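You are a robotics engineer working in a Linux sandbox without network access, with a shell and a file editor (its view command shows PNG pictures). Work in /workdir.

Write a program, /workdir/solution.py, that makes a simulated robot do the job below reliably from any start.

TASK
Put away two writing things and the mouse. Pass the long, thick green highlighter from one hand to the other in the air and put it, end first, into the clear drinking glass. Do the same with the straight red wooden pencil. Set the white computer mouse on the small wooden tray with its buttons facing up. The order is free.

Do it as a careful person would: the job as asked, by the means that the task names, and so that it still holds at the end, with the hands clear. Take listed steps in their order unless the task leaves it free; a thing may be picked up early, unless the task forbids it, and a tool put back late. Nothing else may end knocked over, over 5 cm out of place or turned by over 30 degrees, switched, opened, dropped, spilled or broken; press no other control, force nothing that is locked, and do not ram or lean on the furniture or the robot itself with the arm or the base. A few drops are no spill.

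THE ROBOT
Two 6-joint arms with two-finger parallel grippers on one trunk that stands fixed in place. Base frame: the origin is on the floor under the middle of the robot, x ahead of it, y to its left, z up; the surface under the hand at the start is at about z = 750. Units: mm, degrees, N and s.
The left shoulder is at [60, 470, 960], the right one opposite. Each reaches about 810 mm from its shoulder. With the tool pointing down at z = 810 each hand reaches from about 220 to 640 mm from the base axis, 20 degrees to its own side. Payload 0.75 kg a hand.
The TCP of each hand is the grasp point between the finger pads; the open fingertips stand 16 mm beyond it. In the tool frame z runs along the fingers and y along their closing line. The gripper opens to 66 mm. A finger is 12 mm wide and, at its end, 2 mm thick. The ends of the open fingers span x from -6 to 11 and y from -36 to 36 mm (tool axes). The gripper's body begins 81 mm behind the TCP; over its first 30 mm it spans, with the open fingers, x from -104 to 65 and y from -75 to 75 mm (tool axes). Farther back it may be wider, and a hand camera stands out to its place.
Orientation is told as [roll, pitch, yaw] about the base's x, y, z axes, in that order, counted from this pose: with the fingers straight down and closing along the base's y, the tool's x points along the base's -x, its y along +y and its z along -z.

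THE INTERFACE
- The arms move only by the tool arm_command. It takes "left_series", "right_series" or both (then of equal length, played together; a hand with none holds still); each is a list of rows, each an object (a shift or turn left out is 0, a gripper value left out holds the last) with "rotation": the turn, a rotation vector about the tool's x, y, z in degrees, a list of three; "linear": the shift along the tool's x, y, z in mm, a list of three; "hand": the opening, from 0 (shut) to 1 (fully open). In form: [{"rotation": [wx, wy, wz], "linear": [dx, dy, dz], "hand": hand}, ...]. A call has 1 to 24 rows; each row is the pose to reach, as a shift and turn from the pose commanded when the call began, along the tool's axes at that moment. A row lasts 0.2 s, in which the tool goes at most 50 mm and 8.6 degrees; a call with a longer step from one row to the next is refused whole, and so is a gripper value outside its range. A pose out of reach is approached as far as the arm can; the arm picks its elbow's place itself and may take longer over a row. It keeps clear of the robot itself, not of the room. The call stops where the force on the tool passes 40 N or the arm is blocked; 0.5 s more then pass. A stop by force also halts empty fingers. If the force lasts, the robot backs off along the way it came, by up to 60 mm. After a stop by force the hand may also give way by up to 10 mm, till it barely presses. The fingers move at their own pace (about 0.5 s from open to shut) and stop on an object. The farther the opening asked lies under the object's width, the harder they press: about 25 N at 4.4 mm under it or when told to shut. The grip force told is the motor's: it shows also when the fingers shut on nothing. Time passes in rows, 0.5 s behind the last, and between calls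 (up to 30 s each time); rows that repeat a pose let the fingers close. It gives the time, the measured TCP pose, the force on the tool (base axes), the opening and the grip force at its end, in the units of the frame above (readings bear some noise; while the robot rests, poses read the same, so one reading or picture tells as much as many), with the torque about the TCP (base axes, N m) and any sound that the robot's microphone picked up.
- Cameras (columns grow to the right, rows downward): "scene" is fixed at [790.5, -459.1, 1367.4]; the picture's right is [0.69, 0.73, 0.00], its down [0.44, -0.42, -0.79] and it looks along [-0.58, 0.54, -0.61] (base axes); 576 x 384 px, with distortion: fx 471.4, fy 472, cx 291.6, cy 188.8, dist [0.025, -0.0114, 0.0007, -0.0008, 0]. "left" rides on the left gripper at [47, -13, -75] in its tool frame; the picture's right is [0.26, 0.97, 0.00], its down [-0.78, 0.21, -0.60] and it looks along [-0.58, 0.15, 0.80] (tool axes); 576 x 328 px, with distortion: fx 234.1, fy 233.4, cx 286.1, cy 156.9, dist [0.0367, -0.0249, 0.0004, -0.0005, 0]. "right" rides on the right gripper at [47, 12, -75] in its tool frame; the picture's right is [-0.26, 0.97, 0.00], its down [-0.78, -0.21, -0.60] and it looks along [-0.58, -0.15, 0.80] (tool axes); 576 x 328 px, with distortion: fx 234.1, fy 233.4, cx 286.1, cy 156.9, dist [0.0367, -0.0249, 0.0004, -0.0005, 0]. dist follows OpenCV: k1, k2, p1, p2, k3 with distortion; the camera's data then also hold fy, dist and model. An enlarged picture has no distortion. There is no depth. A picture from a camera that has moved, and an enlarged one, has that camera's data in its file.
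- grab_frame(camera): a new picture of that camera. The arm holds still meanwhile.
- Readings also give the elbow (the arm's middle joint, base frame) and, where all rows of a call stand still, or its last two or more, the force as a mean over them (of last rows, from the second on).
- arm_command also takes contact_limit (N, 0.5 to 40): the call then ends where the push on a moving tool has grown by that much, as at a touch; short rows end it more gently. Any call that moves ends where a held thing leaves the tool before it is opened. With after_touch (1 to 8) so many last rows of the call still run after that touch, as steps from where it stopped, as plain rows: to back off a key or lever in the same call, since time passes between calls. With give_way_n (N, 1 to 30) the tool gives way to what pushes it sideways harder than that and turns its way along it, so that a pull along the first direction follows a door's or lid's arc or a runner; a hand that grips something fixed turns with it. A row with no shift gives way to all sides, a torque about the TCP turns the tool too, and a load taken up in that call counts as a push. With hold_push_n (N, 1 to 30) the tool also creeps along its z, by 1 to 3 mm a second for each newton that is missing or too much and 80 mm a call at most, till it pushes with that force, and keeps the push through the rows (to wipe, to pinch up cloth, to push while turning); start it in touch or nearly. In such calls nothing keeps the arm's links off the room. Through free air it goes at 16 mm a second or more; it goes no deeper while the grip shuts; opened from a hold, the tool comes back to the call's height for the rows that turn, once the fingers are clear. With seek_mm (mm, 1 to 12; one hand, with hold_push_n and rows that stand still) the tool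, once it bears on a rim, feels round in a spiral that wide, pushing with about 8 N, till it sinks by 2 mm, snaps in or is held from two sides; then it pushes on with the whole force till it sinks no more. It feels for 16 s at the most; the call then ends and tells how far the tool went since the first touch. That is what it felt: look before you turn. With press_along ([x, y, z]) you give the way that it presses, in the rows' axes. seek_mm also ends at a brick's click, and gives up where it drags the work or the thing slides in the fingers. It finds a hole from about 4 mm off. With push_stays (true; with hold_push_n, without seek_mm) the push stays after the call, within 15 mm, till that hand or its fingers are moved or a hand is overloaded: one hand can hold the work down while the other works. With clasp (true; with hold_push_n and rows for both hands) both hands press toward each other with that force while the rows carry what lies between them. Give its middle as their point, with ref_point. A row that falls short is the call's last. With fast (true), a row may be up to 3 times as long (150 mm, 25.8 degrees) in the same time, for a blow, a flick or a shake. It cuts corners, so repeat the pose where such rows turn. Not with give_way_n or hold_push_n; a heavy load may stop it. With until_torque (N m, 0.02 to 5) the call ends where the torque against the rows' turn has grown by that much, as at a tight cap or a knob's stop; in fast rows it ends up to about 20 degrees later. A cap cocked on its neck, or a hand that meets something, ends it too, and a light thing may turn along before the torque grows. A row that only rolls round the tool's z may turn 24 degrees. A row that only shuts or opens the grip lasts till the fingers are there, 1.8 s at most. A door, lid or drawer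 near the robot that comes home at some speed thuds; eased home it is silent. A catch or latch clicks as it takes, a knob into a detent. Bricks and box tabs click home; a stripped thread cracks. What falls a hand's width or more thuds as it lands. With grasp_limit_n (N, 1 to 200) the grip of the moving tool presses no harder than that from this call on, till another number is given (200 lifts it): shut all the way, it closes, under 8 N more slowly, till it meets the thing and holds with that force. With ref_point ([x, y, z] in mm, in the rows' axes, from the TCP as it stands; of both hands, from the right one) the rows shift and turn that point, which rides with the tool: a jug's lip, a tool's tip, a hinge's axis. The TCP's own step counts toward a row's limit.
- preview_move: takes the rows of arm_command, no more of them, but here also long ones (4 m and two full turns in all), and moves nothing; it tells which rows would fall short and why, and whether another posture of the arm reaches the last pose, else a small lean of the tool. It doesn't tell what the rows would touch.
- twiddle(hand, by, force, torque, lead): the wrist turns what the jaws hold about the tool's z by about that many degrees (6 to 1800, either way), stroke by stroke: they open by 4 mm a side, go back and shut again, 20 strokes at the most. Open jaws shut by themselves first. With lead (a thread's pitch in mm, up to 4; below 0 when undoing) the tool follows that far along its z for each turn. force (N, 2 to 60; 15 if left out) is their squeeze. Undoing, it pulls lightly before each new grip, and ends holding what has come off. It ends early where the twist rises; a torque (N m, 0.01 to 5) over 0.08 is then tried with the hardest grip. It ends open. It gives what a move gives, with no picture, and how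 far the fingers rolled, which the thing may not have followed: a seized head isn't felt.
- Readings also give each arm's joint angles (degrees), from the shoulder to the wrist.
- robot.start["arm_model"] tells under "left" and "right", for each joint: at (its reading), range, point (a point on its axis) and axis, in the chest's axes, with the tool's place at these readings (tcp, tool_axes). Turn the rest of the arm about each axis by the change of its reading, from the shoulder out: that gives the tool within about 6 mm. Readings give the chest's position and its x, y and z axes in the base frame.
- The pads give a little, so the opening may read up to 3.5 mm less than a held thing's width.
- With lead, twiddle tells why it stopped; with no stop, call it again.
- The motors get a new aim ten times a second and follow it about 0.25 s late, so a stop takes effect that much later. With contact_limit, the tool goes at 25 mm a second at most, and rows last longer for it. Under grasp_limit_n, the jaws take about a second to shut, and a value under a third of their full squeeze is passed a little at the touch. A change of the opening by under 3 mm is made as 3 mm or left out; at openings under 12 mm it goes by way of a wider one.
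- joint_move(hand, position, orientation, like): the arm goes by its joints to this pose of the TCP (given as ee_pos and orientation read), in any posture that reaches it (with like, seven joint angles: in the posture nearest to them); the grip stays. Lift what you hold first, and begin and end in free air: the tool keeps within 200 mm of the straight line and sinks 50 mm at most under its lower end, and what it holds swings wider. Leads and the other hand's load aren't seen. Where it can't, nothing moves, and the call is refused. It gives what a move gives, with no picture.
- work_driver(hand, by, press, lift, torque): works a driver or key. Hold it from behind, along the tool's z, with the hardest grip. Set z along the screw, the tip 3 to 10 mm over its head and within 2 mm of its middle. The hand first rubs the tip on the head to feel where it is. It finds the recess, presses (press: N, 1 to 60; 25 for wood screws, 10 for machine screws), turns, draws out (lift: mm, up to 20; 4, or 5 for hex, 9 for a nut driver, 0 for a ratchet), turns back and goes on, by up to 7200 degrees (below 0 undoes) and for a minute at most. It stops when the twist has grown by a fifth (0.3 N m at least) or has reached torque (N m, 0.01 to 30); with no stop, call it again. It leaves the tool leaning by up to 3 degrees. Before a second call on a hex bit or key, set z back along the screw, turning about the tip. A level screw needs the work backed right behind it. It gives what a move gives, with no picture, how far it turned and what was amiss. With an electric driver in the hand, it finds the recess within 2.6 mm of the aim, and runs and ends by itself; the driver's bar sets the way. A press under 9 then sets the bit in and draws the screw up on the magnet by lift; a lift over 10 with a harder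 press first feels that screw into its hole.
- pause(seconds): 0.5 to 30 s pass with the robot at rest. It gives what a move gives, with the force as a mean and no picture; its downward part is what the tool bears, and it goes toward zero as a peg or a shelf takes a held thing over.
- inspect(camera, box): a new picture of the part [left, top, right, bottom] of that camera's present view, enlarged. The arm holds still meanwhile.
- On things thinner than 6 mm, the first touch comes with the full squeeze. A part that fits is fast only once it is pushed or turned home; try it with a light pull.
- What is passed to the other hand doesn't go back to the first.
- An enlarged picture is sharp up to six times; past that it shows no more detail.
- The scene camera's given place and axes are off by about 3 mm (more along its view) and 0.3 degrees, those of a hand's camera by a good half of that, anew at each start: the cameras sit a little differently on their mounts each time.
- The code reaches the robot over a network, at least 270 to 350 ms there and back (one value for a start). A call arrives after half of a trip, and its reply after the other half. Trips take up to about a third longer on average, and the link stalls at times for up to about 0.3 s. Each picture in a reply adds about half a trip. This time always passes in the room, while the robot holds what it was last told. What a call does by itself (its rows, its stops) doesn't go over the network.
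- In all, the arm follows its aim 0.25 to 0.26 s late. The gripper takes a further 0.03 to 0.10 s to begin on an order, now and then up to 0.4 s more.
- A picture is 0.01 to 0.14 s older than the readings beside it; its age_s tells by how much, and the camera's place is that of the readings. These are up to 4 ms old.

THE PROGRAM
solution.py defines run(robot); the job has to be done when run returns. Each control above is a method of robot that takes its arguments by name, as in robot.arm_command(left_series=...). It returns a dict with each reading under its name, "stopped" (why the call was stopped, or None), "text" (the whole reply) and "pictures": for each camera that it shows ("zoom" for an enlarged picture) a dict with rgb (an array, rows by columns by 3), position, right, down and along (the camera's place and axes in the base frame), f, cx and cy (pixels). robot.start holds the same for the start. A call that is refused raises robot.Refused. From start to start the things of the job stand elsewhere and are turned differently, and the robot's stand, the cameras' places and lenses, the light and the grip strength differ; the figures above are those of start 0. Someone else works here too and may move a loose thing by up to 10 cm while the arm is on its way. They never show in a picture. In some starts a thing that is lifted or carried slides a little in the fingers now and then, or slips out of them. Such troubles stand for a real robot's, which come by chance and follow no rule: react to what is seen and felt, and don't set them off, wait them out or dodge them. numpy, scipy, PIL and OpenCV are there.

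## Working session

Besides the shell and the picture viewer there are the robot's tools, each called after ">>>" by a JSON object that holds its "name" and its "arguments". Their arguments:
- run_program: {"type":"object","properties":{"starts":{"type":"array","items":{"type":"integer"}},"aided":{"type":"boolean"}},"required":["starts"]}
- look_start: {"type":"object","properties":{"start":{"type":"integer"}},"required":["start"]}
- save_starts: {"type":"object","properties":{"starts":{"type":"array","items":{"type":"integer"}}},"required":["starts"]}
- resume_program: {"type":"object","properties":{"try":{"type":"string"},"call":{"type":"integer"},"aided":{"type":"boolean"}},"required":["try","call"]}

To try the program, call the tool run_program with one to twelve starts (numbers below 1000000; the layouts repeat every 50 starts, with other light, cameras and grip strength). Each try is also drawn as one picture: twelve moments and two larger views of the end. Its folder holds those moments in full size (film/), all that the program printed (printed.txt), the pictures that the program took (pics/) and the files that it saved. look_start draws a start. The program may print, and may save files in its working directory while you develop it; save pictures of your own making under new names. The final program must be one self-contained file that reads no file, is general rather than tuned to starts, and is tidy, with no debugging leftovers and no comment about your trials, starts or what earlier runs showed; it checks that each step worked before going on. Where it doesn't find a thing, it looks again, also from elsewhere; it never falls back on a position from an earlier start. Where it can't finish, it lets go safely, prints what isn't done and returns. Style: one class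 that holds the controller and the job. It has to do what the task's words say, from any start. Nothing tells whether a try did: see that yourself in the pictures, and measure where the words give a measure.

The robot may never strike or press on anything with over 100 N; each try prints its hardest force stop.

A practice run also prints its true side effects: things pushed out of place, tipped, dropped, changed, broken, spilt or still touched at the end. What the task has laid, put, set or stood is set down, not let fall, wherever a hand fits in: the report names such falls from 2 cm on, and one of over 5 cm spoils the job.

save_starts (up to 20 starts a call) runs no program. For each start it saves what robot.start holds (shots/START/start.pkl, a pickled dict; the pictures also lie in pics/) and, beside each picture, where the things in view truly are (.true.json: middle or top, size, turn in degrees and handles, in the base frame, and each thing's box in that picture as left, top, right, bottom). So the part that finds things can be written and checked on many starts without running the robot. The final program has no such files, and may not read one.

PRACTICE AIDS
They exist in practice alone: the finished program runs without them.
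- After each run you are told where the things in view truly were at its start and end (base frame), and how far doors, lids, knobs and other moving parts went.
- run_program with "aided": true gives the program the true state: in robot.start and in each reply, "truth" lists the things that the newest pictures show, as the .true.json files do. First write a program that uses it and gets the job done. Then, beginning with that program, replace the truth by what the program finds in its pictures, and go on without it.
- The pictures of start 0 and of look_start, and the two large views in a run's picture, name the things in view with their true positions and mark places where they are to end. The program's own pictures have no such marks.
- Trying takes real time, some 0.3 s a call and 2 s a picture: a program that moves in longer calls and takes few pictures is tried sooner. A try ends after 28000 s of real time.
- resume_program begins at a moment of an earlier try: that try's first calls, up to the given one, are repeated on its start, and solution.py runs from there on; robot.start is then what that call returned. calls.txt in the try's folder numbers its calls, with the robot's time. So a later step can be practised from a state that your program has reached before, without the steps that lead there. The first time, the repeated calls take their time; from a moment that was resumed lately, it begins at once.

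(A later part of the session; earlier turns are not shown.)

```bash
cd /workdir; cat src/d_body.py src/f_seeing.py
```

```text
class DeskTidier:
    """Controls both arms and does the job."""

    def __init__(self, robot):
        self.robot = robot
        self.rng = np.random.default_rng(0)
        self.arms = {hand: self.model_arm(hand) for hand in HANDS}
        self.slots, spreads = {}, []
        for key, spread in [("scene", SCENE_ERROR), *((name, LYING) for name in THINGS),
                            *(((hand, part), spread) for hand in HANDS for part, spread in ARM_ERRORS.items())]:
            self.slots[key] = slice(len(spreads), len(spreads) + 6)
            spreads += spread
        self.mean, self.cov = np.zeros(len(spreads)), np.diag(np.square(spreads))
        self.anchors = {}  # the things whose place is known
        self.takers = {}   # the hand that each pen has been passed to
        self.done = set()
        self.variety = 0   # a random cost on each option, so that a plan that keeps failing gives way to another
        self.inland = 400  # an x that lies well on the table: amid the things, once they are seen
        self.overview = develop(robot.start["pictures"]["scene"])
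        self.note(robot.start)

    # ------------------------------------------------------------ the robot's body

    def model_arm(self, hand):
        start = self.robot.start
        model = start["arm_model"][hand]
        chest = frame(start["chest position"], np.transpose(start["chest axes"]))
        points = place(chest, model["point"])[JOINTS]
        axes = np.array(model["axis"])[JOINTS] @ chest[:3, :3].T
        axes /= norm(axes, axis=1, keepdims=True)
        links = []
        for near, far, width in ((1, 2, 55), (2, 4, 40)):
            along = points[far] - points[near]
            across = np.cross(axes[1], along) / norm(along)
            box = block((0, 1), (-width, width), (-width, width)) @ np.array([along, across, axes[1]])
            links.append(solid(points[near] + box))
        lens = develop(start["pictures"][hand]).pose
        return Record(
            points=points, axes=axes, links=links, shoulder=points[1],
            zero=np.array(model["at"])[JOINTS], limits=np.array(model["range"])[JOINTS].T,
            home=chest @ frame(model["tcp"], Rotation.from_matrix(np.transpose(model["tool_axes"])).as_matrix()),
            mount=inv(self.read_pose(start, hand)) @ lens, q=None,
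            command=self.read_pose(start, hand), aim=np.array(start[hand + "_joint angles"])[JOINTS],
            sure=False, drive=np.zeros(6))

    @staticmethod
    def read_pose(reply, hand):
        axes = Rotation.from_euler("xyz", reply[hand + "_orientation"], degrees=True).as_matrix()
        return frame(reply[hand + "_ee_pos"], axes @ DOWN)

    def chain(self, hand, q):
        """The tool's pose, each joint's screw (velocity at the origin, spin; per degree) and each link's motion."""
        arm, motion = self.arms[hand], np.eye(4)
        motions = []
        for point, axis, angle in zip(arm.points, arm.axes, q - arm.zero):
            spin = turn(*axis * angle)
            motion = motion @ frame(point - spin @ point, spin)
            motions.append(motion)
        motions = np.array(motions)
        axes = np.einsum("kij,kj->ki", motions[:, :3, :3], arm.axes)
        points = np.einsum("kij,kj->ki", motions[:, :3, :3], arm.points) + motions[:, :3, 3]
        return motion @ arm.home, np.radians(np.c_[np.cross(points, axes), axes].T), motions

    def invert(self, hand, pose, q):
        """The joint angles near q that give the pose, or None."""
        q = np.array(q, float)
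        weight = np.array([1, 1, 1, 200, 200, 200])
        for _ in range(25):
            now, screws, _ = self.chain(hand, q)
            error = np.r_[pose[:3, 3] - now[:3, 3], Rotation.from_matrix(pose[:3, :3] @ now[:3, :3].T).as_rotvec()]
            error *= weight
            if norm(error) < 0.03:
                return q
            slope = np.vstack([screws[:3] + np.cross(screws[3:].T, now[:3, 3]).T, screws[3:]]) * weight[:, None]
            step = np.linalg.solve(slope.T @ slope + 0.003 * np.eye(6), slope.T @ error)
            q += step / max(1, np.abs(step).max() / 30)
            q[2] = max(q[2], self.arms[hand].limits[0, 2])
        return None

    def note(self, reply):
        """Takes in the readings of a reply."""
        self.reading = reply
        for hand in HANDS:
            self.note_pose(hand, self.read_pose(reply, hand), np.array(reply[hand + "_joint angles"])[JOINTS])
        return reply

    def note_pose(self, hand, pose, rough):
        """Sharpens the joint angles by the pose. What is known of the arm's play fades as it moves."""
        arm = self.arms[hand]
        q = self.invert(hand, pose, rough)
        q = rough if q is None or np.abs(q - rough).max() > 3 else q
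        if arm.q is not None:
            self.fade((hand, "play"), np.exp(-norm(q - arm.q) / 30), ARM_ERRORS["play"])
        arm.q = q

    def width(self, hand):
        return self.reading[hand + "_grip_width"]

    def solids(self, hand, q, width):
        """The fingers and the other convex parts of an arm, each with its pose."""
        tool, _, motions = self.chain(hand, q + self.mean[self.slots[hand, "joints"]])
        tool = tool @ nudge(self.mean[self.slots[hand, "play"]])
        return ([(tool @ frame((0, side * width / 2, 0)), body) for side, body in FINGERS.items()]
                + [(tool, body) for body in PALM] + list(zip(motions[1:3], self.arms[hand].links)))

    # ------------------------------------------------------------ the belief

    def fade(self, key, share, spread):
        """Keeps a share of what is known about one part of the state; the rest returns to the given spread."""
        slot = self.slots[key]
        self.mean[slot] *= share
        self.cov[slot] *= share
        self.cov[:, slot] *= share
        self.cov[slot, slot] += (1 - share ** 2) * np.diag(np.square(spread))

    def loosen(self, name, spread):
        self.cov[self.slots[name], self.slots[name]] += np.diag(np.square(spread))

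    def lay(self, name, pose, spread=LYING):
        """From now on the thing is believed to rest at about this pose."""
        self.anchors[name] = Record(hand=None, pivot=pose, rest=np.eye(4))
        self.fade(name, 0, spread)

    def resting(self, name, pose):
        """The pose and the spread for a thing that has come down about here: on the table, or partly on another."""
        pose = lying(name, pose)
        plan = place(pose, THINGS[name].cloud)[:, :2]
        for each in self.anchors if name in HOMES else ():
            under = self.cloud(each)
            if each != name and under[:, 2].max() < TABLE + 35 and cdist(plan, under[:, :2]).min() < 7:
                return raised(pose, 8), np.multiply(PROPPED, [1, 1, 1, 0.01 if name in PENS else 1, 1, 1])
        return pose, LYING

    def attach(self, name, in_tool, spread, hand):
        """From now on the thing is believed to ride with the hand; it may turn about the pads."""
        self.anchors[name] = Record(hand=hand, pivot=frame(PAD), rest=frame(-PAD) @ in_tool)
        self.fade(name, 0, spread)

    def bend(self, pose, slopes, key, state):
        """Applies one part of the state to a frame, and notes how the frame moves with it."""
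        slot, bent = self.slots[key], pose @ nudge(state[self.slots[key]])
        spins = np.radians(pose[:3, :3])
        slopes[:, slot] = np.block([[pose[:3, :3], np.cross(bent[:3, 3], spins.T).T], [np.zeros((3, 3)), spins]])
        return bent, slopes

    def locate(self, name, state):
        """The true pose of a hand or a thing, and its screw for each entry of the state."""
        slopes = np.zeros((6, len(self.mean)))
        if name in HANDS:
            slot = self.slots[name, "joints"]
            tool, slopes[:, slot], _ = self.chain(name, self.arms[name].q + state[slot])
            return self.bend(tool, slopes, (name, "play"), state)
        anchor = self.anchors[name]
        parent, slopes = self.locate(anchor.hand, state) if anchor.hand else (np.eye(4), slopes)
        pose, slopes = self.bend(parent @ anchor.pivot, slopes, name, state)
        return pose @ anchor.rest, slopes

    def locate_camera(self, view, state):
        if view.camera == "scene":
            return self.bend(view.pose, np.zeros((6, len(self.mean))), "scene", state)
        tool, slopes = self.locate(view.camera, state)
        return self.bend(tool @ self.arms[view.camera].mount, slopes, (view.camera, "lens"), state)

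    def pose(self, name):
        return self.locate(name, self.mean)[0]

    def spot(self, name):
        return self.pose(name)[:3, 3]

    def cloud(self, name):
        return place(self.pose(name), THINGS[name].cloud)

    def holder(self, name):
        return self.anchors[name].hand if name in self.anchors else None

    def load(self, hand):
        return next((name for name in self.anchors if self.holder(name) == hand), None)

    def in_tool(self, name):
        return inv(self.pose(self.holder(name))) @ self.pose(name)

    def hidden(self, camera, eye, name, points, screens=OPAQUE):
        """Which of the thing's points, in the base frame, the robot or one of these things hides from a camera."""
        bodies = []
        for hand in HANDS:
            parts = self.solids(hand, self.arms[hand].q, self.width(hand))
            bodies += parts[:2] if hand == camera else parts
        bodies += [(self.pose(each), OPAQUE[each]) for each in screens if each != name and each in self.anchors]
        covered = np.zeros(len(points), bool)
        for pose, body in bodies:
            own_eye, own_points = place(inv(pose), eye), place(inv(pose), points)
            covered |= screened(body, own_eye, own_points, 1 + 0.006 * norm(own_eye - body.corners.mean(0)))
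        return covered

    def edges_in_view(self, view, names, state):
        """The visible edges of the named things or hands, and how they shift in the picture with the state."""
        camera, camera_slopes = self.locate_camera(view, state)
        found = []
        for index, name in enumerate(names):
            pose, slopes = self.locate(name, state)
            edges = finger_edges(self.width(name)) if name in HANDS else THINGS[name].edges
            for edge in edges:
                points, normals = trace(view, inv(camera) @ pose, edge)
                points = place(pose, points)
                if len(points) and name not in HANDS:
                    shows = ~self.hidden(view.camera, camera[:3, 3], name, points)
                    points, normals = points[shows], normals[shows]
                if len(points) < 3:
                    continue
                seen = place(inv(camera), points)
                sideways = normals * view.focal / seen[:, 2:]
                pull = np.c_[sideways, -(sideways * seen[:, :2]).sum(1) / seen[:, 2]] @ camera[:3, :3].T
                scale = view.focal[0] / seen[:, 2].mean()
                swell = np.zeros((len(points), len(names)))
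                swell[:, index] = (0.4 + 0.2 * scale) * (edge.kind != "line")
                found.append(Record(
                    name=name, edge=edge, where=pixels(view, seen), normals=normals, scale=scale, swell=swell,
                    slopes=np.c_[pull, np.cross(points, pull)] @ (slopes - camera_slopes)))
        return found

    def match(self, view, names):
        """Fits the belief to a picture without adopting the result. Tells how well each thing is borne out."""
        root, size = np.linalg.cholesky(self.cov), len(self.mean)
        state, reach = np.zeros(size + len(names)), None  # whitened; the tail swells each thing's outline
        for stage in range(5):
            edges = self.edges_in_view(view, names, self.mean + root @ state[:size])
            if not edges:
                return Record(support={}, score=0, surprise=0, edges=[])
            slopes = np.vstack([np.c_[e.slopes @ root, e.swell] for e in edges])
            least = 3 + max(e.scale for e in edges)
            reach = int(np.clip(2.5 * norm(slopes, axis=1).max() if stage == 0 else reach / 2.5, least, 70))
            blur = np.clip(reach / 14, 0.8, 3)
            evidence = np.vstack([
                edge_evidence(view, e.edge, e.where + (e.swell @ state[size:])[:, None] * e.normals,
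                              e.normals, reach, blur, e.scale) for e in edges])
            counts = np.concatenate([[len(e.where)] * len(e.where) for e in edges])
            noise = np.concatenate([[0.5 + 0.25 * e.scale] * len(e.where) for e in edges])
            step = np.zeros_like(state)
            if stage < 3:
                step = best_shift(slopes, 4 / np.sqrt(counts), evidence, state, reach, self.rng)
            offsets = np.linspace(-reach, reach, evidence.shape[1])
            for _ in range(4):
                window = np.exp(-0.5 * ((offsets - (slopes @ step)[:, None]) / (blur + noise[:, None])) ** 2)
                votes = (evidence / (1 - evidence)) ** 3 * window
                measured = votes @ offsets / (votes.sum(1) + 1e-9)
                quality = (evidence * window).max(1) * np.exp(-0.1 * ((measured - slopes @ step) / noise) ** 2)
                weights = quality ** 2 / noise ** 2 / np.maximum(1, counts / 12)
                precision = np.eye(len(state)) + slopes.T @ (slopes * weights[:, None])
                step = np.linalg.solve(precision, slopes.T @ (weights * measured) - state)
            state = state + step
        for edge, good in zip(edges, np.split(quality, np.cumsum([len(e.where) for e in edges]))):
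            edge.quality = good
        support = {}
        for name in {e.name for e in edges}:
            own = [e.quality for e in edges if e.name == name]
            if sum(map(len, own)) >= 15:
                support[name] = np.average([np.mean(q > 0.3) for q in own], weights=[len(q) ** 0.5 for q in own])
        return Record(mean=self.mean + root @ state[:size], cov=root @ inv(precision)[:size, :size] @ root.T,
                      support=support, surprise=state[:size] @ state[:size], edges=edges,
                      score=quality @ (4 / np.sqrt(counts)) - 0.5 * state @ state)

    def absorb(self, view, names, searches=1):
        """Refines the belief by those of the named things that the picture bears out, and returns them."""
        names = list(names)
        while names:
            fit = max((self.match(view, names) for _ in range(searches)), key=lambda fit: fit.score)
            names = [name for name in names if name in fit.support]
            weakest = min(names, key=fit.support.get, default=None)
            if names and fit.support[weakest] >= GOOD_SUPPORT and fit.surprise < MOST_SURPRISE:
                self.mean, self.cov = fit.mean, (fit.cov + fit.cov.T) / 2
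                return names
            names = [name for name in names if name != weakest]
        return []

    # ------------------------------------------------------------ seeing

    def picture(self, camera, box=None):
        if box is None:
            view = develop(self.robot.grab_frame(camera=camera)["pictures"][camera])
        else:
            view = develop(self.robot.inspect(camera=camera, box=box)["pictures"]["zoom"])
        view.camera = camera
        if camera in HANDS:
            self.note_pose(camera, view.pose @ inv(self.arms[camera].mount), self.arms[camera].q)
        return view

    def close_up(self, point, radius=110):
        """An enlarged picture of the scene round a point; the whole scene where the point lies outside it."""
        seen = place(inv(self.overview.pose), point)
        middle, half = pixels(self.overview, seen), radius * self.overview.focal / max(seen[2], 100)
        box = np.clip([middle - half, middle + half], 0, self.overview.size - 1).astype(int)
        return self.picture("scene", box.ravel().tolist() if (box[1] - box[0]).min() > 20 else None)

    def view_of(self, camera, name):
        if camera in HANDS:
            return self.picture(camera)
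        return self.close_up(self.spot(name) + [0, 0, 50 * (name == "glass")])

    def confirm(self, names, cameras):
        """Looks at the named things with each camera in turn. Returns the things that were seen where expected."""
        seen = set()
        for camera in cameras:
            seen.update(self.absorb(self.view_of(camera, names[0]), self.anchors))
        return seen & set(names)

    def sighted(self, view, name, points):
        """Where these points of a thing lie in the picture, and which of them show there, but for its contents."""
        camera, points = self.locate_camera(view, self.mean)[0], place(self.pose(name), points)
        where = pixels(view, place(inv(camera), points))
        inside = (np.abs(where - view.size / 2) < view.size / 2).all(1)
        screens = [each for each in OPAQUE if HOMES[each] != name]
        return where, inside & ~self.hidden(view.camera, camera[:3, 3], name, points, screens)

    def in_sight(self, view, name):
        """The share of a thing that lies in the picture and is not hidden."""
        return self.sighted(view, name, GLASS_RIM if name == "glass" else THINGS[name].cloud)[1].mean()

    def red_throughout(self, view):
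        """Whether red shows all along what is taken for the pencil, which tells it from a bent red lead."""
        where, shows = self.sighted(view, "pencil", block((-82, -55, -35, -15, 5, 25, 45, 65), [0], [0]))
        return (sample(view.shades["red"], where[None])[0][shows] > 0.12).all()

    def white_on_top(self, view):
        """Whether what is taken for the mouse is white, which tells it from the empty tray."""
        where, shows = self.sighted(view, "mouse", mouse_top(oval(80, 34, 2.8, 16)))
        return sample(view.shades["white"], where[None])[0] @ shows > 0.7 * shows.sum()

    def adopt(self, view, name, guesses, spread, least_sight=0.7):
        """Tries each guessed pose, in the hand if one holds the thing, and keeps the best if the picture agrees."""
        before = self.mean.copy(), self.cov.copy(), dict(self.anchors)
        assume = partial(self.attach, hand=self.holder(name)) if self.holder(name) else self.lay
        best, highest = None, 0
        for guess in guesses:
            assume(name, guess, spread)
            fit = self.match(view, [name])
            if fit.support.get(name, 0) > 0.72 and fit.score > highest and self.in_sight(view, name) > least_sight:
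                best, highest = (fit, guess), fit.score
        if best is not None:
            assume(name, best[1], spread)
            self.mean, self.cov = best[0].mean, (best[0].cov + best[0].cov.T) / 2
            if name != "mouse" or self.white_on_top(view):
                return True
        self.mean, self.cov, self.anchors = before
        return False

    def search(self, view, name):
        """Looks for a thing anywhere on the table in this picture."""
        for guess in patches(view, self.locate_camera(view, self.mean)[0], THINGS[name]):
            near = self.close_up(guess[:3, 3] + [0, 0, THINGS[name].patch[1]]) if view.camera == "scene" else view
            turns = (0,) if name in ("glass", "tray") else (0, 180)
            guess, spread = self.resting(name, guess)
            if self.adopt(near, name, [guess @ frame(axes=turn(0, 0, angle)) for angle in turns], spread):
                return True
        return False

    def viewpoint(self, hand, target, azimuth, elevation, distance, spin=0):
        """A tool pose whose camera sees the target just beyond the fingertips, looking down along the azimuth."""
        sight = np.array([-0.3, 0, 0.954])
        axes = turn(0, 0, azimuth) @ turn(0, elevation - 72.5, 0) @ DOWN @ turn(*sight * spin)
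        return frame(target - axes @ (self.arms[hand].mount[:3, 3] + sight * distance), axes)

    def survey(self, hand, target, aside=0, elevation=70, distance=300, spin=0):
        """Takes a picture of a place on the table with a hand's camera, from as near this angle as the arm gets."""
        obstacles, outward = self.obstacles(hand), target - self.arms[hand].shoulder
        options = []
        for back, lower, further in itertools.product(range(0, 300, 50), (0, 12), (0, 60)):
            pose = self.viewpoint(hand, target - back * direction(heading(outward)), heading(outward) + aside,
                                  elevation - lower, distance + further, spin)
            options.append((back / 40 + lower / 8 + further / 40, raised(pose, max(0, TABLE + 150 - pose[2, 3]))))
        pose, _ = self.cheapest(options, lambda pose: self.cost(hand, pose, obstacles, least_gap=30))
        if pose is not None:
            self.travel(hand, pose)
        return self.picture(hand)

    def watch(self, hand, target, name, points):
        """Points a free hand's camera at the target, from where it sees these points past the other hand."""
        obstacles = self.obstacles(hand)
        self.open_wide(hand)
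        options = []
        for aside, elevation, distance in itertools.product((0, -25, 25, -50, 50), (60, 47, 36), (230, 300, 400)):
            pose = self.viewpoint(hand, target, heading(target - self.arms[hand].shoulder) + aside, elevation, distance)
            covered = self.hidden(hand, place(pose, self.arms[hand].mount[:3, 3]), name, points).mean()
            options.append((10 * covered + distance / 100 + abs(elevation - 50) / 15 + abs(aside) / 60, pose))
        pose, _ = self.cheapest(options, lambda pose: self.cost(hand, pose, obstacles, least_gap=45))
        if pose is not None:
            self.travel(hand, pose)

    def still_there(self, view, name):
        """Whether the picture shows a loose thing where it was last seen."""
        if name not in self.anchors:
            return False
        self.loosen(name, NUDGED)
        return name in self.absorb(view, self.anchors) and self.in_sight(view, name) > 0.55

    def found_in_scene(self, name):
        if name in self.anchors and self.still_there(self.view_of("scene", name), name):
            return True
        return self.search(self.picture("scene"), name)

    def found_by_hand(self, name, target):
        """Looks at a place from the nearest free hand. What turns up anew has to show from another side as well."""
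        hand = min(HANDS, key=lambda hand: (bool(self.load(hand)), norm(self.arms[hand].shoulder - target)))
        if not self.load(other(hand)):
            self.park(other(hand))
        self.open_wide(hand)
        view = self.survey(hand, target, distance=340)
        if self.still_there(view, name):
            return True
        last = self.pose(name) if name in self.anchors else None
        if not self.search(view, name):
            return False
        views = (self.survey(hand, self.spot(name), aside, 58) for aside in (35, -35))
        if (name != "pencil" or self.red_throughout(view)) and any(self.still_there(each, name) for each in views):
            return True
        self.anchors.pop(name) if last is None else self.lay(name, last)
        return False

    def find(self, name):
        """Makes sure where a loose thing is: where it was last seen, anywhere in the scene, or from the hands."""
        if self.found_in_scene(name):
            return
        last = self.spot(name) if name in self.anchors else np.array([self.inland, 0, TABLE])
        for hand in sorted(HANDS, key=lambda hand: bool(self.load(hand))):
            self.make_room(hand, last)
        if self.found_in_scene(name):
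            return
        scene = self.picture("scene")
        likely = [guess[:3, 3] for guess in patches(scene, self.locate_camera(scene, self.mean)[0], THINGS[name])]
        grid = block((self.inland + 70, self.inland - 70), range(-320, 321, 160), [TABLE])
        places = [last, *likely[:2], *sorted(grid, key=lambda each: norm(each - last))]
        if not any(self.found_by_hand(name, target) for target in places + [each + (70, 80, 0) for each in places]):
            self.anchors.pop(name, None)
            raise RuntimeError(f"the {name} is nowhere to be seen")

    def calibrate(self, hand):
        """Finds an arm's offsets by looking at the things from all sides. Begins anew where the views don't agree."""
        shoulder, before = self.arms[hand].shoulder, (self.mean.copy(), self.cov.copy())
        nearest = sorted((self.spot(name) for name in self.anchors), key=lambda spot: norm(spot - shoulder))
        side = np.sign(shoulder[1])
        target = np.mean(nearest[:3] or [[self.inland, 150 * side, TABLE]], 0)
        for first in range(3):
            self.mean, self.cov = (each.copy() for each in before)
            sightings = 0
            for aside, elevation, distance, spin in np.roll(CALIBRATION_VIEWS, -first, 0):
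                view = self.survey(hand, target, aside * side, elevation, distance, spin * side)
                sightings += len(set(self.absorb(view, [*self.anchors, hand], searches=5)) - {hand})
            if sightings >= 2 * len(self.anchors):
                break
        self.park(hand)

    def prepare(self):
        """Maps the things with the scene camera, calibrates the arms on them, and makes sure of each thing."""
        for hand in HANDS:
            self.jump(hand, self.posture(hand, self.parking(hand)))
        scene = self.picture("scene")
        for name in THINGS:
            self.search(scene, name)
        self.inland = np.mean([self.spot(name)[0] for name in self.anchors] or self.inland)
        for hand in HANDS:
            self.calibrate(hand)
        for name in THINGS:
            self.find(name)
```

```bash
cd /workdir; cat src/e_moving.py; cat dev/swing_test.py; cat dev/tail.py; cat build.sh
```

```text
    # ------------------------------------------------------------ planning moves

    def posture(self, hand, pose, near=None):
        """The joint readings at which the tool truly has this pose, or None where the arm can't take it well."""
        arm, offsets = self.arms[hand], self.mean[self.slots[hand, "joints"]]
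        pose = pose @ inv(nudge(self.mean[self.slots[hand, "play"]]))
        wrist = place(pose, place(inv(arm.home), arm.points[4])) - arm.shoulder
        if not 170 < norm(wrist) < norm(np.diff(arm.points[[1, 2, 4]], axis=0), axis=1).sum():
            return None
        if near is None:
            seed = np.array([arm.zero[0], 30, 80, 0, 70, 0.0])
            seed[0] += arm.axes[0, 2] * (heading(wrist) - heading(arm.points[4] - arm.shoulder))
            twist = self.chain(hand, seed)[0][:3, :3].T @ pose[:3, :3]
            seed[5] = (arm.axes[5] @ arm.home[:3, 2]) * heading([twist[0, 0] + twist[1, 1], twist[1, 0] - twist[0, 1]])
        q = self.invert(hand, pose, seed if near is None else near + offsets)
        if q is None:
            return None
        q = (q - offsets + 180) % 360 - 180
        within = (q > arm.limits[0] + 4).all() and (q < arm.limits[1] - 4).all()
        return q if within and q[2] > 27 and q[4] > 14 and abs(q[3]) < 130 else None

    @staticmethod
    def strain(q):
        """A cost for a stretched elbow, a straight wrist and joints near their ends."""
        if q is None:
            return np.inf
        excess = [(50 - q[2]) / 15, (44 - q[2]) / 4, (40 - q[4]) / 12, (abs(q[5]) - 130) / 15, (abs(q[3]) - 70) / 25]
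        return np.clip(excess, 0, None).sum()

    def obstacles(self, hand, but=(), other_q=None):
        """Points of all that this hand has to keep clear of."""
        things = [self.cloud(name) for name in self.anchors if name not in but and self.holder(name) != hand]
        if other(hand) not in but:
            q = self.arms[other(hand)].q if other_q is None else other_q
            things += [place(pose, body.cloud) for pose, body in self.solids(other(hand), q, self.width(other(hand)))]
        return np.vstack([FIXED_OBSTACLES, *things])

    def clearance(self, hand, q, obstacles, width=None):
        """The gap between the arm with its load and the obstacles, and their height over the table."""
        parts = self.solids(hand, q, self.width(hand) if width is None else width)
        gap = min(outside(body, place(inv(pose), obstacles)).min() for pose, body in parts)
        points = [place(pose, body.corners) for pose, body in parts]
        if self.load(hand):
            points.append(place(parts[2][0] @ self.in_tool(self.load(hand)), THINGS[self.load(hand)].cloud))
            gap = min(gap, cdist(points[-1], obstacles).min())
        return np.array([gap, np.vstack(points)[:, 2].min() - TABLE])

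    def cost(self, hand, pose, obstacles, width=None, least_gap=8):
        """How awkward and how tight a pose is; infinite where it can't be taken."""
        q = self.posture(hand, pose)
        if q is None:
            return np.inf
        gap, height = self.clearance(hand, q, obstacles, width)
        return self.strain(q) + max(0, least_gap + 15 - gap) / 5 if gap > least_gap and height > -4 else np.inf

    def cheapest(self, options, further_cost):
        """Of (cost, option) pairs, the option with the lowest total cost, or None; and that cost."""
        best, lowest = None, np.inf
        options = [(cost + self.variety * self.rng.random(), option) for cost, option in options]
        for cost, option in sorted(options, key=lambda pair: pair[0]):
            if cost >= lowest:
                break
            total = cost + further_cost(option)
            if total < lowest:
                best, lowest = option, total
        return best, lowest

    def straight(self, hand, start, end, pace):
        """Postures along the tool's straight line, gathering and losing speed gently; None if it can't be kept."""
        first, last = self.chain(hand, start)[0], self.chain(hand, end)[0]
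        steps = 1 + int(max(norm(last[:3, 3] - first[:3, 3]) / pace, norm(end - start) / 6))
        path = []
        for share in (1 - np.cos(np.linspace(0, np.pi, steps + 1)[1:])) / 2:
            blend = start + share * (end - start)
            pose = frame(first[:3, 3] + share * (last[:3, 3] - first[:3, 3]), self.chain(hand, blend)[0][:3, :3])
            q = self.invert(hand, pose, blend)
            if q is None or q[4] < min(12, start[4] - 2) or np.abs(q - blend).max() > 45:
                return None
            if (q != q.clip(*self.arms[hand].limits)).any():
                return None
            path.append(q)
        return path

    def detours(self, hand, start, end):
        """Lists of postures to pass on the way: none, then round by the side, then over the top, ever wider."""
        yield []
        middle = self.chain(hand, (start + end) / 2)[0]
        middle[:3, 3] = (self.chain(hand, start)[0] + self.chain(hand, end)[0])[:3, 3] / 2
        for shift in itertools.product((-50, -100, 50), (0, -60, 60), [0]):
            via = self.invert(hand, frame(shift) @ middle, (start + end) / 2)
            if via is not None and self.load(hand) == "mouse":
                yield [via]
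        for angle in (6, 12, 20, 30):
            start_up, middle_up, end_up = (q + [0, -angle, 0, 0, min(angle, 118 - q[4]), 0]
                                           for q in (start, (start + end) / 2, end))
            yield from ([middle_up], [end_up], [start_up], [start_up, end_up])
        for wide in range(0, 120, 2):
            shifts = map(frame, self.rng.uniform((-wide, -wide, 40), (wide, wide, 160), (2, 3)))
            vias = [self.invert(hand, shift @ self.chain(hand, q)[0], q) for shift, q in zip(shifts, (start, end))]
            yield [via for via in vias if via is not None]

    # ------------------------------------------------------------ moving

    def lag(self, hand, q, drive):
        """How far each joint's aim has to lead it against friction; drive is -1 to 1, the way it is to go."""
        tool, screws, _ = self.chain(hand, q)
        lever = np.degrees(screws[2, 1] + np.cross(screws[3:, 1], place(tool, (0, 0, -120)))[2])
        ahead = np.array([0.2, -0.15, 0.2, 0.3, 0.37, 0.27])
        back = np.array([-0.23, 0.0054 * lever, -1.05, -0.22, -0.37, -0.33])
        return (ahead + back) / 2 + drive * (ahead - back) / 2

    def went_through(self, hand, reply):
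        """Takes in the reply to a move. After a stop, the poses last commanded are only roughly known."""
        self.note(reply)
        if not reply["stopped"] and "out of reach" not in reply["text"]:
            return True
        for each in HANDS if reply["stopped"] else [hand]:
            arm = self.arms[each]
            arm.command, arm.aim, arm.sure = self.read_pose(reply, each), arm.q, False
        return False

    def send(self, hand, aims):
        """Commands the tool through these poses."""
        arm = self.arms[hand]
        poses = [arm.command]
        for aim in aims:
            start, step = poses[-1], between(poses[-1], aim)
            pieces = 1 + int(max(norm(step[:3]) / 45, norm(step[3:]) / 6.8))
            poses += [start @ nudge(step * (k + 1) / pieces) for k in range(pieces)]
        for first in range(1, len(poses), 20):
            steps = [between(arm.command, pose) for pose in poses[first:first + 20]]
            reply = self.robot.arm_command(**{hand + "_series": [
                {"linear": step[:3].tolist(), "rotation": step[3:].tolist()} for step in steps]})
            arm.command = poses[first:first + 20][-1]
            arrived = self.went_through(hand, reply) and norm(reply[hand + "_ee_pos"] - arm.command[:3, 3]) < 60
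            arm.sure &= arrived
            self.check_grips()
            if not arrived:
                raise RuntimeError(f"the {hand} arm fell short of its aim: {reply['stopped'] or 'out of reach'}")

    def steer(self, hand, path, leads):
        """Moves the joints along a path with their aims ahead by these leads. Their slack is first taken up gently."""
        arm = self.arms[hand]
        slack = arm.q + leads[0] - arm.aim
        aims = [arm.aim + share * slack for share in (0.55, 0.82, 0.95) if np.abs(slack).max() > 0.5]
        aims += list(np.add(path, leads))
        arm.aim = aims[-1]
        self.send(hand, [self.chain(hand, q)[0] for q in aims + aims[-1:]])

    def follow(self, hand, path):
        """Moves the joints along a path, making up for their friction."""
        arm, leads = self.arms[hand], []
        for index, q in enumerate(path):
            change = path[min(index + 1, len(path) - 1)] - (path[index - 1] if index else arm.q)
            arm.drive = np.where(np.abs(change) > 0.1, np.sign(change), arm.drive)
            leads.append(self.lag(hand, q, arm.drive))
        self.steer(hand, path, leads)

    def settle(self, hand, pose, tolerance):
        """Corrects what friction has left over. A joint that turns back stays short at first, so as not to hunt."""
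        arm, trim = self.arms[hand], np.zeros(6)
        for _ in range(6):
            goal, miss = self.posture(hand, pose, arm.q), between(self.pose(hand), pose)
            if goal is None or (norm(miss[:3]) < tolerance and norm(miss[3:]) < 0.8 * tolerance):
                return
            error = goal - arm.q
            drive = np.where(np.abs(error) > [0.05, 0.07, 0.08, 0.12, 0.12, 0.25], np.sign(error), 0)
            short = drive * [0.03, 0.2, 0.3, 0.05, 0.18, 0.05]
            trim = np.where(drive == arm.drive, trim + error.clip(-0.6, 0.6), -short) * np.abs(drive)
            arm.drive = drive
            self.steer(hand, [goal], [self.lag(hand, goal, drive) + trim])

    def relax(self, hand):
        """Lets the arm rest where it is, so that it no longer presses on what it touches."""
        self.arms[hand].drive = np.zeros(6)
        self.follow(hand, [self.arms[hand].q])

    def slide(self, hand, pose, tolerance=None, pace=8):
        """A short, slow, straight move near things."""
        arm = self.arms[hand]
        goal = self.posture(hand, pose, arm.q)
        path = None if goal is None or np.abs(goal - arm.q).max() > 60 else self.straight(hand, arm.q, goal, pace)
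        if path is None:
            raise RuntimeError(f"the {hand} hand can't get there in a straight line")
        self.follow(hand, path)
        if tolerance:
            self.settle(hand, pose, tolerance)

    def jump(self, hand, q):
        """A move by the joints in free air, after which the commanded pose is known."""
        arm = self.arms[hand]
        aim = q + self.lag(hand, q, 0)
        pose = self.chain(hand, aim)[0]
        angles = Rotation.from_matrix(pose[:3, :3] @ DOWN).as_euler("xyz", degrees=True)
        reply = self.robot.joint_move(hand=hand, position=pose[:3, 3].tolist(), orientation=angles.tolist(),
                                      like=np.insert(q, 2, 0).tolist())
        arm.command, arm.aim, arm.sure, arm.drive = pose, aim, True, np.zeros(6)
        self.went_through(hand, reply)

    def travel(self, hand, pose, but=()):
        """Goes to a pose by a way that keeps clear of the things, the table and the other arm."""
        arm, goal = self.arms[hand], self.posture(hand, pose)
        if goal is None:
            raise RuntimeError(f"the {hand} hand can't reach the place")
        if not arm.sure:
            self.jump(hand, arm.q)
        obstacles = self.obstacles(hand, but)
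        ends = [(self.chain(hand, q)[0][:3, 3], self.clearance(hand, q, obstacles)) for q in (arm.q, goal)]

        def clear(q):
            """Only near an end of the way that is tight itself may the way be tight."""
            spot = self.chain(hand, q)[0][:3, 3]
            needed = np.min([(20, 60), *(room + (norm(spot - end) / 15, 0) for end, room in ends)], 0) - 3
            return (self.clearance(hand, q, obstacles) > needed).all()

        for vias in self.detours(hand, arm.q, goal):
            stops = [arm.q, *vias, goal]
            legs = [self.straight(hand, a, b, 18 if self.load(hand) else 26) for a, b in zip(stops, stops[1:])]
            if all(legs) and all(map(clear, sum(legs, []))):
                return self.follow(hand, sum(legs, []))
        raise RuntimeError(f"the {hand} hand has no clear way")

    def grip(self, hand, width):
        """Opens or shuts the fingers, once more if a stop has halted them."""
        rows = [{"hand": float(np.clip(width / FULL_OPENING, 0, 1))}] * 3
        if not any(self.went_through(hand, self.robot.arm_command(**{hand + "_series": rows})) for _ in range(2)):
            raise RuntimeError(f"the {hand} fingers were stopped")

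    def open_wide(self, hand):
        if self.width(hand) < FULL_OPENING - 1.5:
            self.grip(hand, FULL_OPENING)

    def check_grips(self):
        """Raises if a thing has slipped out. It is then first looked for on the table under its last place."""
        for hand in HANDS:
            name = self.load(hand)
            if name and self.width(hand) < 0.35 * THINGS[name].girth:
                self.lay(name, *self.resting(name, self.pose(name)))
                raise RuntimeError(f"the {name} has left the {hand} hand")

    def parking(self, hand):
        return frame(self.arms[hand].shoulder + [240, 0, 120], DOWN)

    def park(self, hand):
        if norm(self.spot(hand) - self.parking(hand)[:3, 3]) > 40:
            self.travel(hand, self.parking(hand))

    def make_room(self, hand, spot):
        """Takes a hand out of the way of a place. With a load it stays over the table, and as low as it is."""
        if not self.load(hand):
            return self.park(hand)
        pose, obstacles = self.pose(hand), self.obstacles(hand)
        places = [np.array([self.inland + x, y, pose[2, 3]]) for x in (-50, 10) for y in range(-300, 301, 50)]
        options = [(max(0, 220 - norm((each - spot)[:2])) / 20 + norm(each - pose[:3, 3]) / 300,
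                    frame(each, pose[:3, :3])) for each in places]
        aside, _ = self.cheapest(options, lambda aside: self.cost(hand, aside, obstacles))
        if aside is not None:
            self.travel(hand, aside)

    def withdraw(self, hand, height):
        """Raises the hand straight up, as far of this height as the arm can."""
        arm = self.arms[hand]
        self.follow(hand, self.straight(hand, arm.q, self.lifted(hand, height), 10) or [arm.q])

    def lifted(self, hand, height):
        arm = self.arms[hand]
        q = self.posture(hand, raised(self.pose(hand), height), arm.q)
        return arm.q + np.array([0, -1, 0, 0, 1, 0]) * height / 9 if q is None else q


# makes the belief of the held pens wrong, as after a swing
def run(robot):
    _S.tap=_Tap(robot); job=DeskTidier(_S.tap)
    rng=np.random.default_rng(int(abs(robot.start['left_ee_pos'][0])*10)+1)
    order=list(PENS); rng.shuffle(order); stages=dict(zip(order,('pick','passed')))
    def corrupt(name,angle):
        a=job.anchors[name]; a.rest=frame(axes=turn(0,angle,0))@a.rest; _say('NOTE swing',name,angle); stages[name]=None
    grasps=job.grasps
    def g(name):
        if stages.get(name)!='pick': yield from grasps(name); return
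        thing=THINGS[name]; corners=block((-6,6),(-thing.opening/2-2,thing.opening/2+2),[0])
        for flip,pitch in itertools.product((0,180),(-42,42)):
            axes=turn(0,0,flip)@turn(0,pitch,0)@DOWN; x=25 if flip else -25
            if axes[0,2]*x>0: continue
            tips=np.array([x,0,0])+axes[:,2]*((corners@axes[2]).max()-thing.lift)/axes[2,2]
            yield 0,frame(tips-axes@(PAD[0],0,FINGERTIP),axes)
        for c,p in grasps(name): yield c+8,p
    job.grasps=g
    pick=job.pick
    def p(name,hand,grasp):
        pick(name,hand,grasp)
        if stages.get(name)=='pick':
            t=job.in_tool(name); corrupt(name,np.degrees(np.arctan(t[2,0]/t[0,0])))
    job.pick=p
    ho=job.hand_over
    def h(name):
        ho(name)
        if stages.get(name)=='passed': corrupt(name,rng.choice([-40,40]))
    job.hand_over=h
    job.put_mouse=lambda:job.done.add('mouse')
    ch=job.check_home
    job.check_home=lambda n,c: None if n=='mouse' else ch(n,c)
    try:
        job.work()
    except Exception:
        _say(traceback.format_exc()); print(traceback.format_exc()[-600:])
    pickle.dump(_S.tap.log,open('log.pkl','wb'))


# ======== development only ========
import pickle, time, traceback
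np.set_printoptions(suppress=True, precision=1, linewidth=220)
_NAME={'highlighter':'highlighter','pencil':'pencil','drinking glass':'glass','computer mouse':'mouse','wooden tray':'tray'}
class _Tap:
    def __init__(s, r): s.r=r; s.start=r.start; s.Refused=r.Refused; s.n=0; s.log=[('start',{},r.start)]; s.truth={}; s.t=0
    def __getattr__(s, k):
        def f(**kw):
            s.n+=1; rep=getattr(s.r,k)(**kw); s.t=rep.get('time',s.t)
            s.log.append((k,kw,{a:b for a,b in rep.items() if a!='pictures'}))
            for t in rep.get('truth') or []:
                if t['name'] in _NAME: s.truth[_NAME[t['name']]]=t
            if rep.get('stopped'): _say('STOP',rep['stopped'])
            return rep
        return f
_L=open('dbg.txt','w'); _S=Record(tap=None,depth=0)
def _say(*a): print('[%d %.0fs]'%(_S.tap.n,_S.tap.t),*a,file=_L,flush=True)
def _wrap(name, after):
    if not hasattr(DeskTidier,name): return
    f=getattr(DeskTidier,name)
    def g(self,*a,**k):
        t=time.process_time()
        try: r=f(self,*a,**k)
        except Exception as e: _say('  !!',name,[x for x in a if isinstance(x,str)],e); raise
        after(self,r,time.process_time()-t,*a,**k); return r
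    setattr(DeskTidier,name,g)
def _moved(tag):
    def g(s,r,t,hand,pose,*a,**k):
        _say(tag,hand,pose[:3,3],'miss',(s.spot(hand)-pose[:3,3]),between(pose,s.pose(hand))[3:],'q',s.arms[hand].q.round().astype(int),'w',s.width(hand),'F',s.reading[hand+'_ft_force'],'cpu %.1f'%t)
    return g
for _n in ('travel','slide'): _wrap(_n,_moved(_n))
_wrap('send',lambda s,r,t,hand,aims: None)
_wrap('grip',lambda s,r,t,h,w:_say('grip',h,w,'->',s.width(h),s.reading[h+'_grip_force']))
_develop=develop
def develop(p):
    v=_develop(p); v.rgb=p['rgb']; v.first=None
    if p.get('dist') is not None: v.rgb=cv2.undistort(p['rgb'],np.array([[v.focal[0],0,v.centre[0]],[0,v.focal[1],v.centre[1]],[0,0,1]]),np.array(p['dist']))
    return v
def _matched(s,f,t,v,names):
    if v.first is None or (list(names)==v.names and f.score>v.first.score):
        v.first=f; v.names=list(names); im=v.rgb[:,:,::-1].copy()
        for e in f.edges:
            for u,q in zip(e.where,e.quality): cv2.circle(im,(int(u[0]*8),int(u[1]*8)),6,(255,255,0) if q>.3 else (0,0,255),-1,cv2.LINE_AA,3)
        cv2.imwrite('fit_%03d.jpg'%_S.tap.n,im)
_wrap('match',_matched)
_absorb=DeskTidier.absorb
def absorb(s,v,names,**k):
    names=list(names); rel=lambda n:place(inv(s.pose(v.camera)) if v.camera in HANDS else np.eye(4),s.spot(n))
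    b={n:rel(n) for n in names if n not in HANDS}; v.first=None; r=_absorb(s,v,names,**k); f=v.first
    _say('  see',v.camera,'sur %.0f'%f.surprise if f else '',' '.join('%s %.2f%s'%(n[:4],x,'' if n in HANDS else str(rel(n)-b[n]) if n in r else ' REJ') for n,x in sorted(f.support.items())) if f else '')
    for n in r:
        if n in s.anchors and s.holder(n):
            p=s.in_tool(n); t=_S.tap.truth.get(n)
            _say('     held',n[:4],p[:3,3],'ang %.1f'%np.degrees(np.arctan2(p[2,0],p[0,0])),('map-truth',s.spot(n)+s.pose(n)[:3,2]*10.5*(n=='mouse')-t['centre']) if t else '')
    return r
DeskTidier.absorb=absorb
_wrap('adopt',lambda s,r,t,v,n,g,*a,**k:_say('  adopt',n,v.camera,r,'HOME' if k else '',g[0][:3,3],'sup %.2f'%v.first.support.get(n,0),(s.spot(n),s.pose(n)[:3,0].round(2).tolist()) if r else ''))
_wrap('prepare',lambda s,r,t:_say('CAL',[(s.mean[s.slots[h,'joints']],s.mean[s.slots[h,'lens']][:3]) for h in HANDS],{n[:4]:s.spot(n)[:2] for n in s.anchors},'cpu %.0f'%t))
for _n in ('pick','hand_over','insert','set_aside','recover','find','put_mouse','check_home','verify','plan_meeting','plan_grasp'):
    _wrap(_n,lambda s,r,t,*a,_n=_n,**k:_n=='verify' or _say('DONE',_n,[x for x in a if isinstance(x,str)],'cpu %.0f'%t))
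_wrap('take',lambda s,r,t,n,h,*a:_say('  attach',n,h,s.in_tool(n)[:3,3],s.in_tool(n)[:3,0].round(2).tolist()))
def run(robot):
    _S.tap=_Tap(robot)
    try:
        job=DeskTidier(_S.tap); job.work()
    except Exception:
        _say(traceback.format_exc()); print(traceback.format_exc()[-600:])
    pickle.dump(_S.tap.log,open('log.pkl','wb'))
#!/bin/bash
cd /workdir; cat src/[a-g]_*.py > solution.py; [ "$1" = final ] || cat dev/tail.py >> solution.py; python3 -m py_compile solution.py
```

```bash
cd /workdir; ./build.sh; for s in 314 317; do echo "=== $s"; grep -n "NOTE" runs/030_start$s/dbg.txt; cat runs/030_start$s/printed.txt | head -20; done; ls runs/030_start317 | head -30
```

```text
=== 314
61:[60 124s] NOTE swing highlighter -0.09319877558783544
176:[160 321s] NOTE swing pencil 40
the pencil is not seen at the glass
All three things are put away.
=== 317
61:[64 139s] NOTE swing highlighter -42.432753175575435
188:[171 358s] NOTE swing pencil 40
the highlighter has shifted in the fingers
the pencil is not seen at the glass
the right hand has no clear way
the right hand has no clear way
the right hand has no clear way
the glass is not where it was expected
the glass is not where it was expected
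the glass is nowhere to be seen
ine 1461, in views
    yield self.view_of(camera, home)
          ~~~~~~~~~~~~^^^^^^^^^^^^^^
  File "solution.py", line 971, in view_of
    return self.close_up(self.spot(name) + [0, 0, 50 * (name == "glass")])
                         ~~~~~~~~~^^^^^^
  File "solution.py", line 573, in spot
    return self.pose(name)[:3, 3]
           ~~~~~~~~~^^^^^^
  File "solution.py", line 570, in pose
    return self.locate(name, self.mean)[0]
           ~~~~~~~~~~~^^^^^^^^^^^^^^^^^
calls.txt
dbg.txt
film
film.png
fit_004.jpg
fit_005.jpg
fit_006.jpg
fit_007.jpg
fit_008.jpg
fit_010.jpg
fit_012.jpg
fit_014.jpg
fit_017.jpg
fit_020.jpg
fit_022.jpg
fit_025.jpg
fit_027.jpg
fit_029.jpg
fit_032.jpg
fit_035.jpg
fit_037.jpg
fit_039.jpg
fit_040.jpg
fit_041.jpg
fit_042.jpg
fit_043.jpg
fit_044.jpg
fit_045.jpg
fit_048.jpg
fit_054.jpg
```

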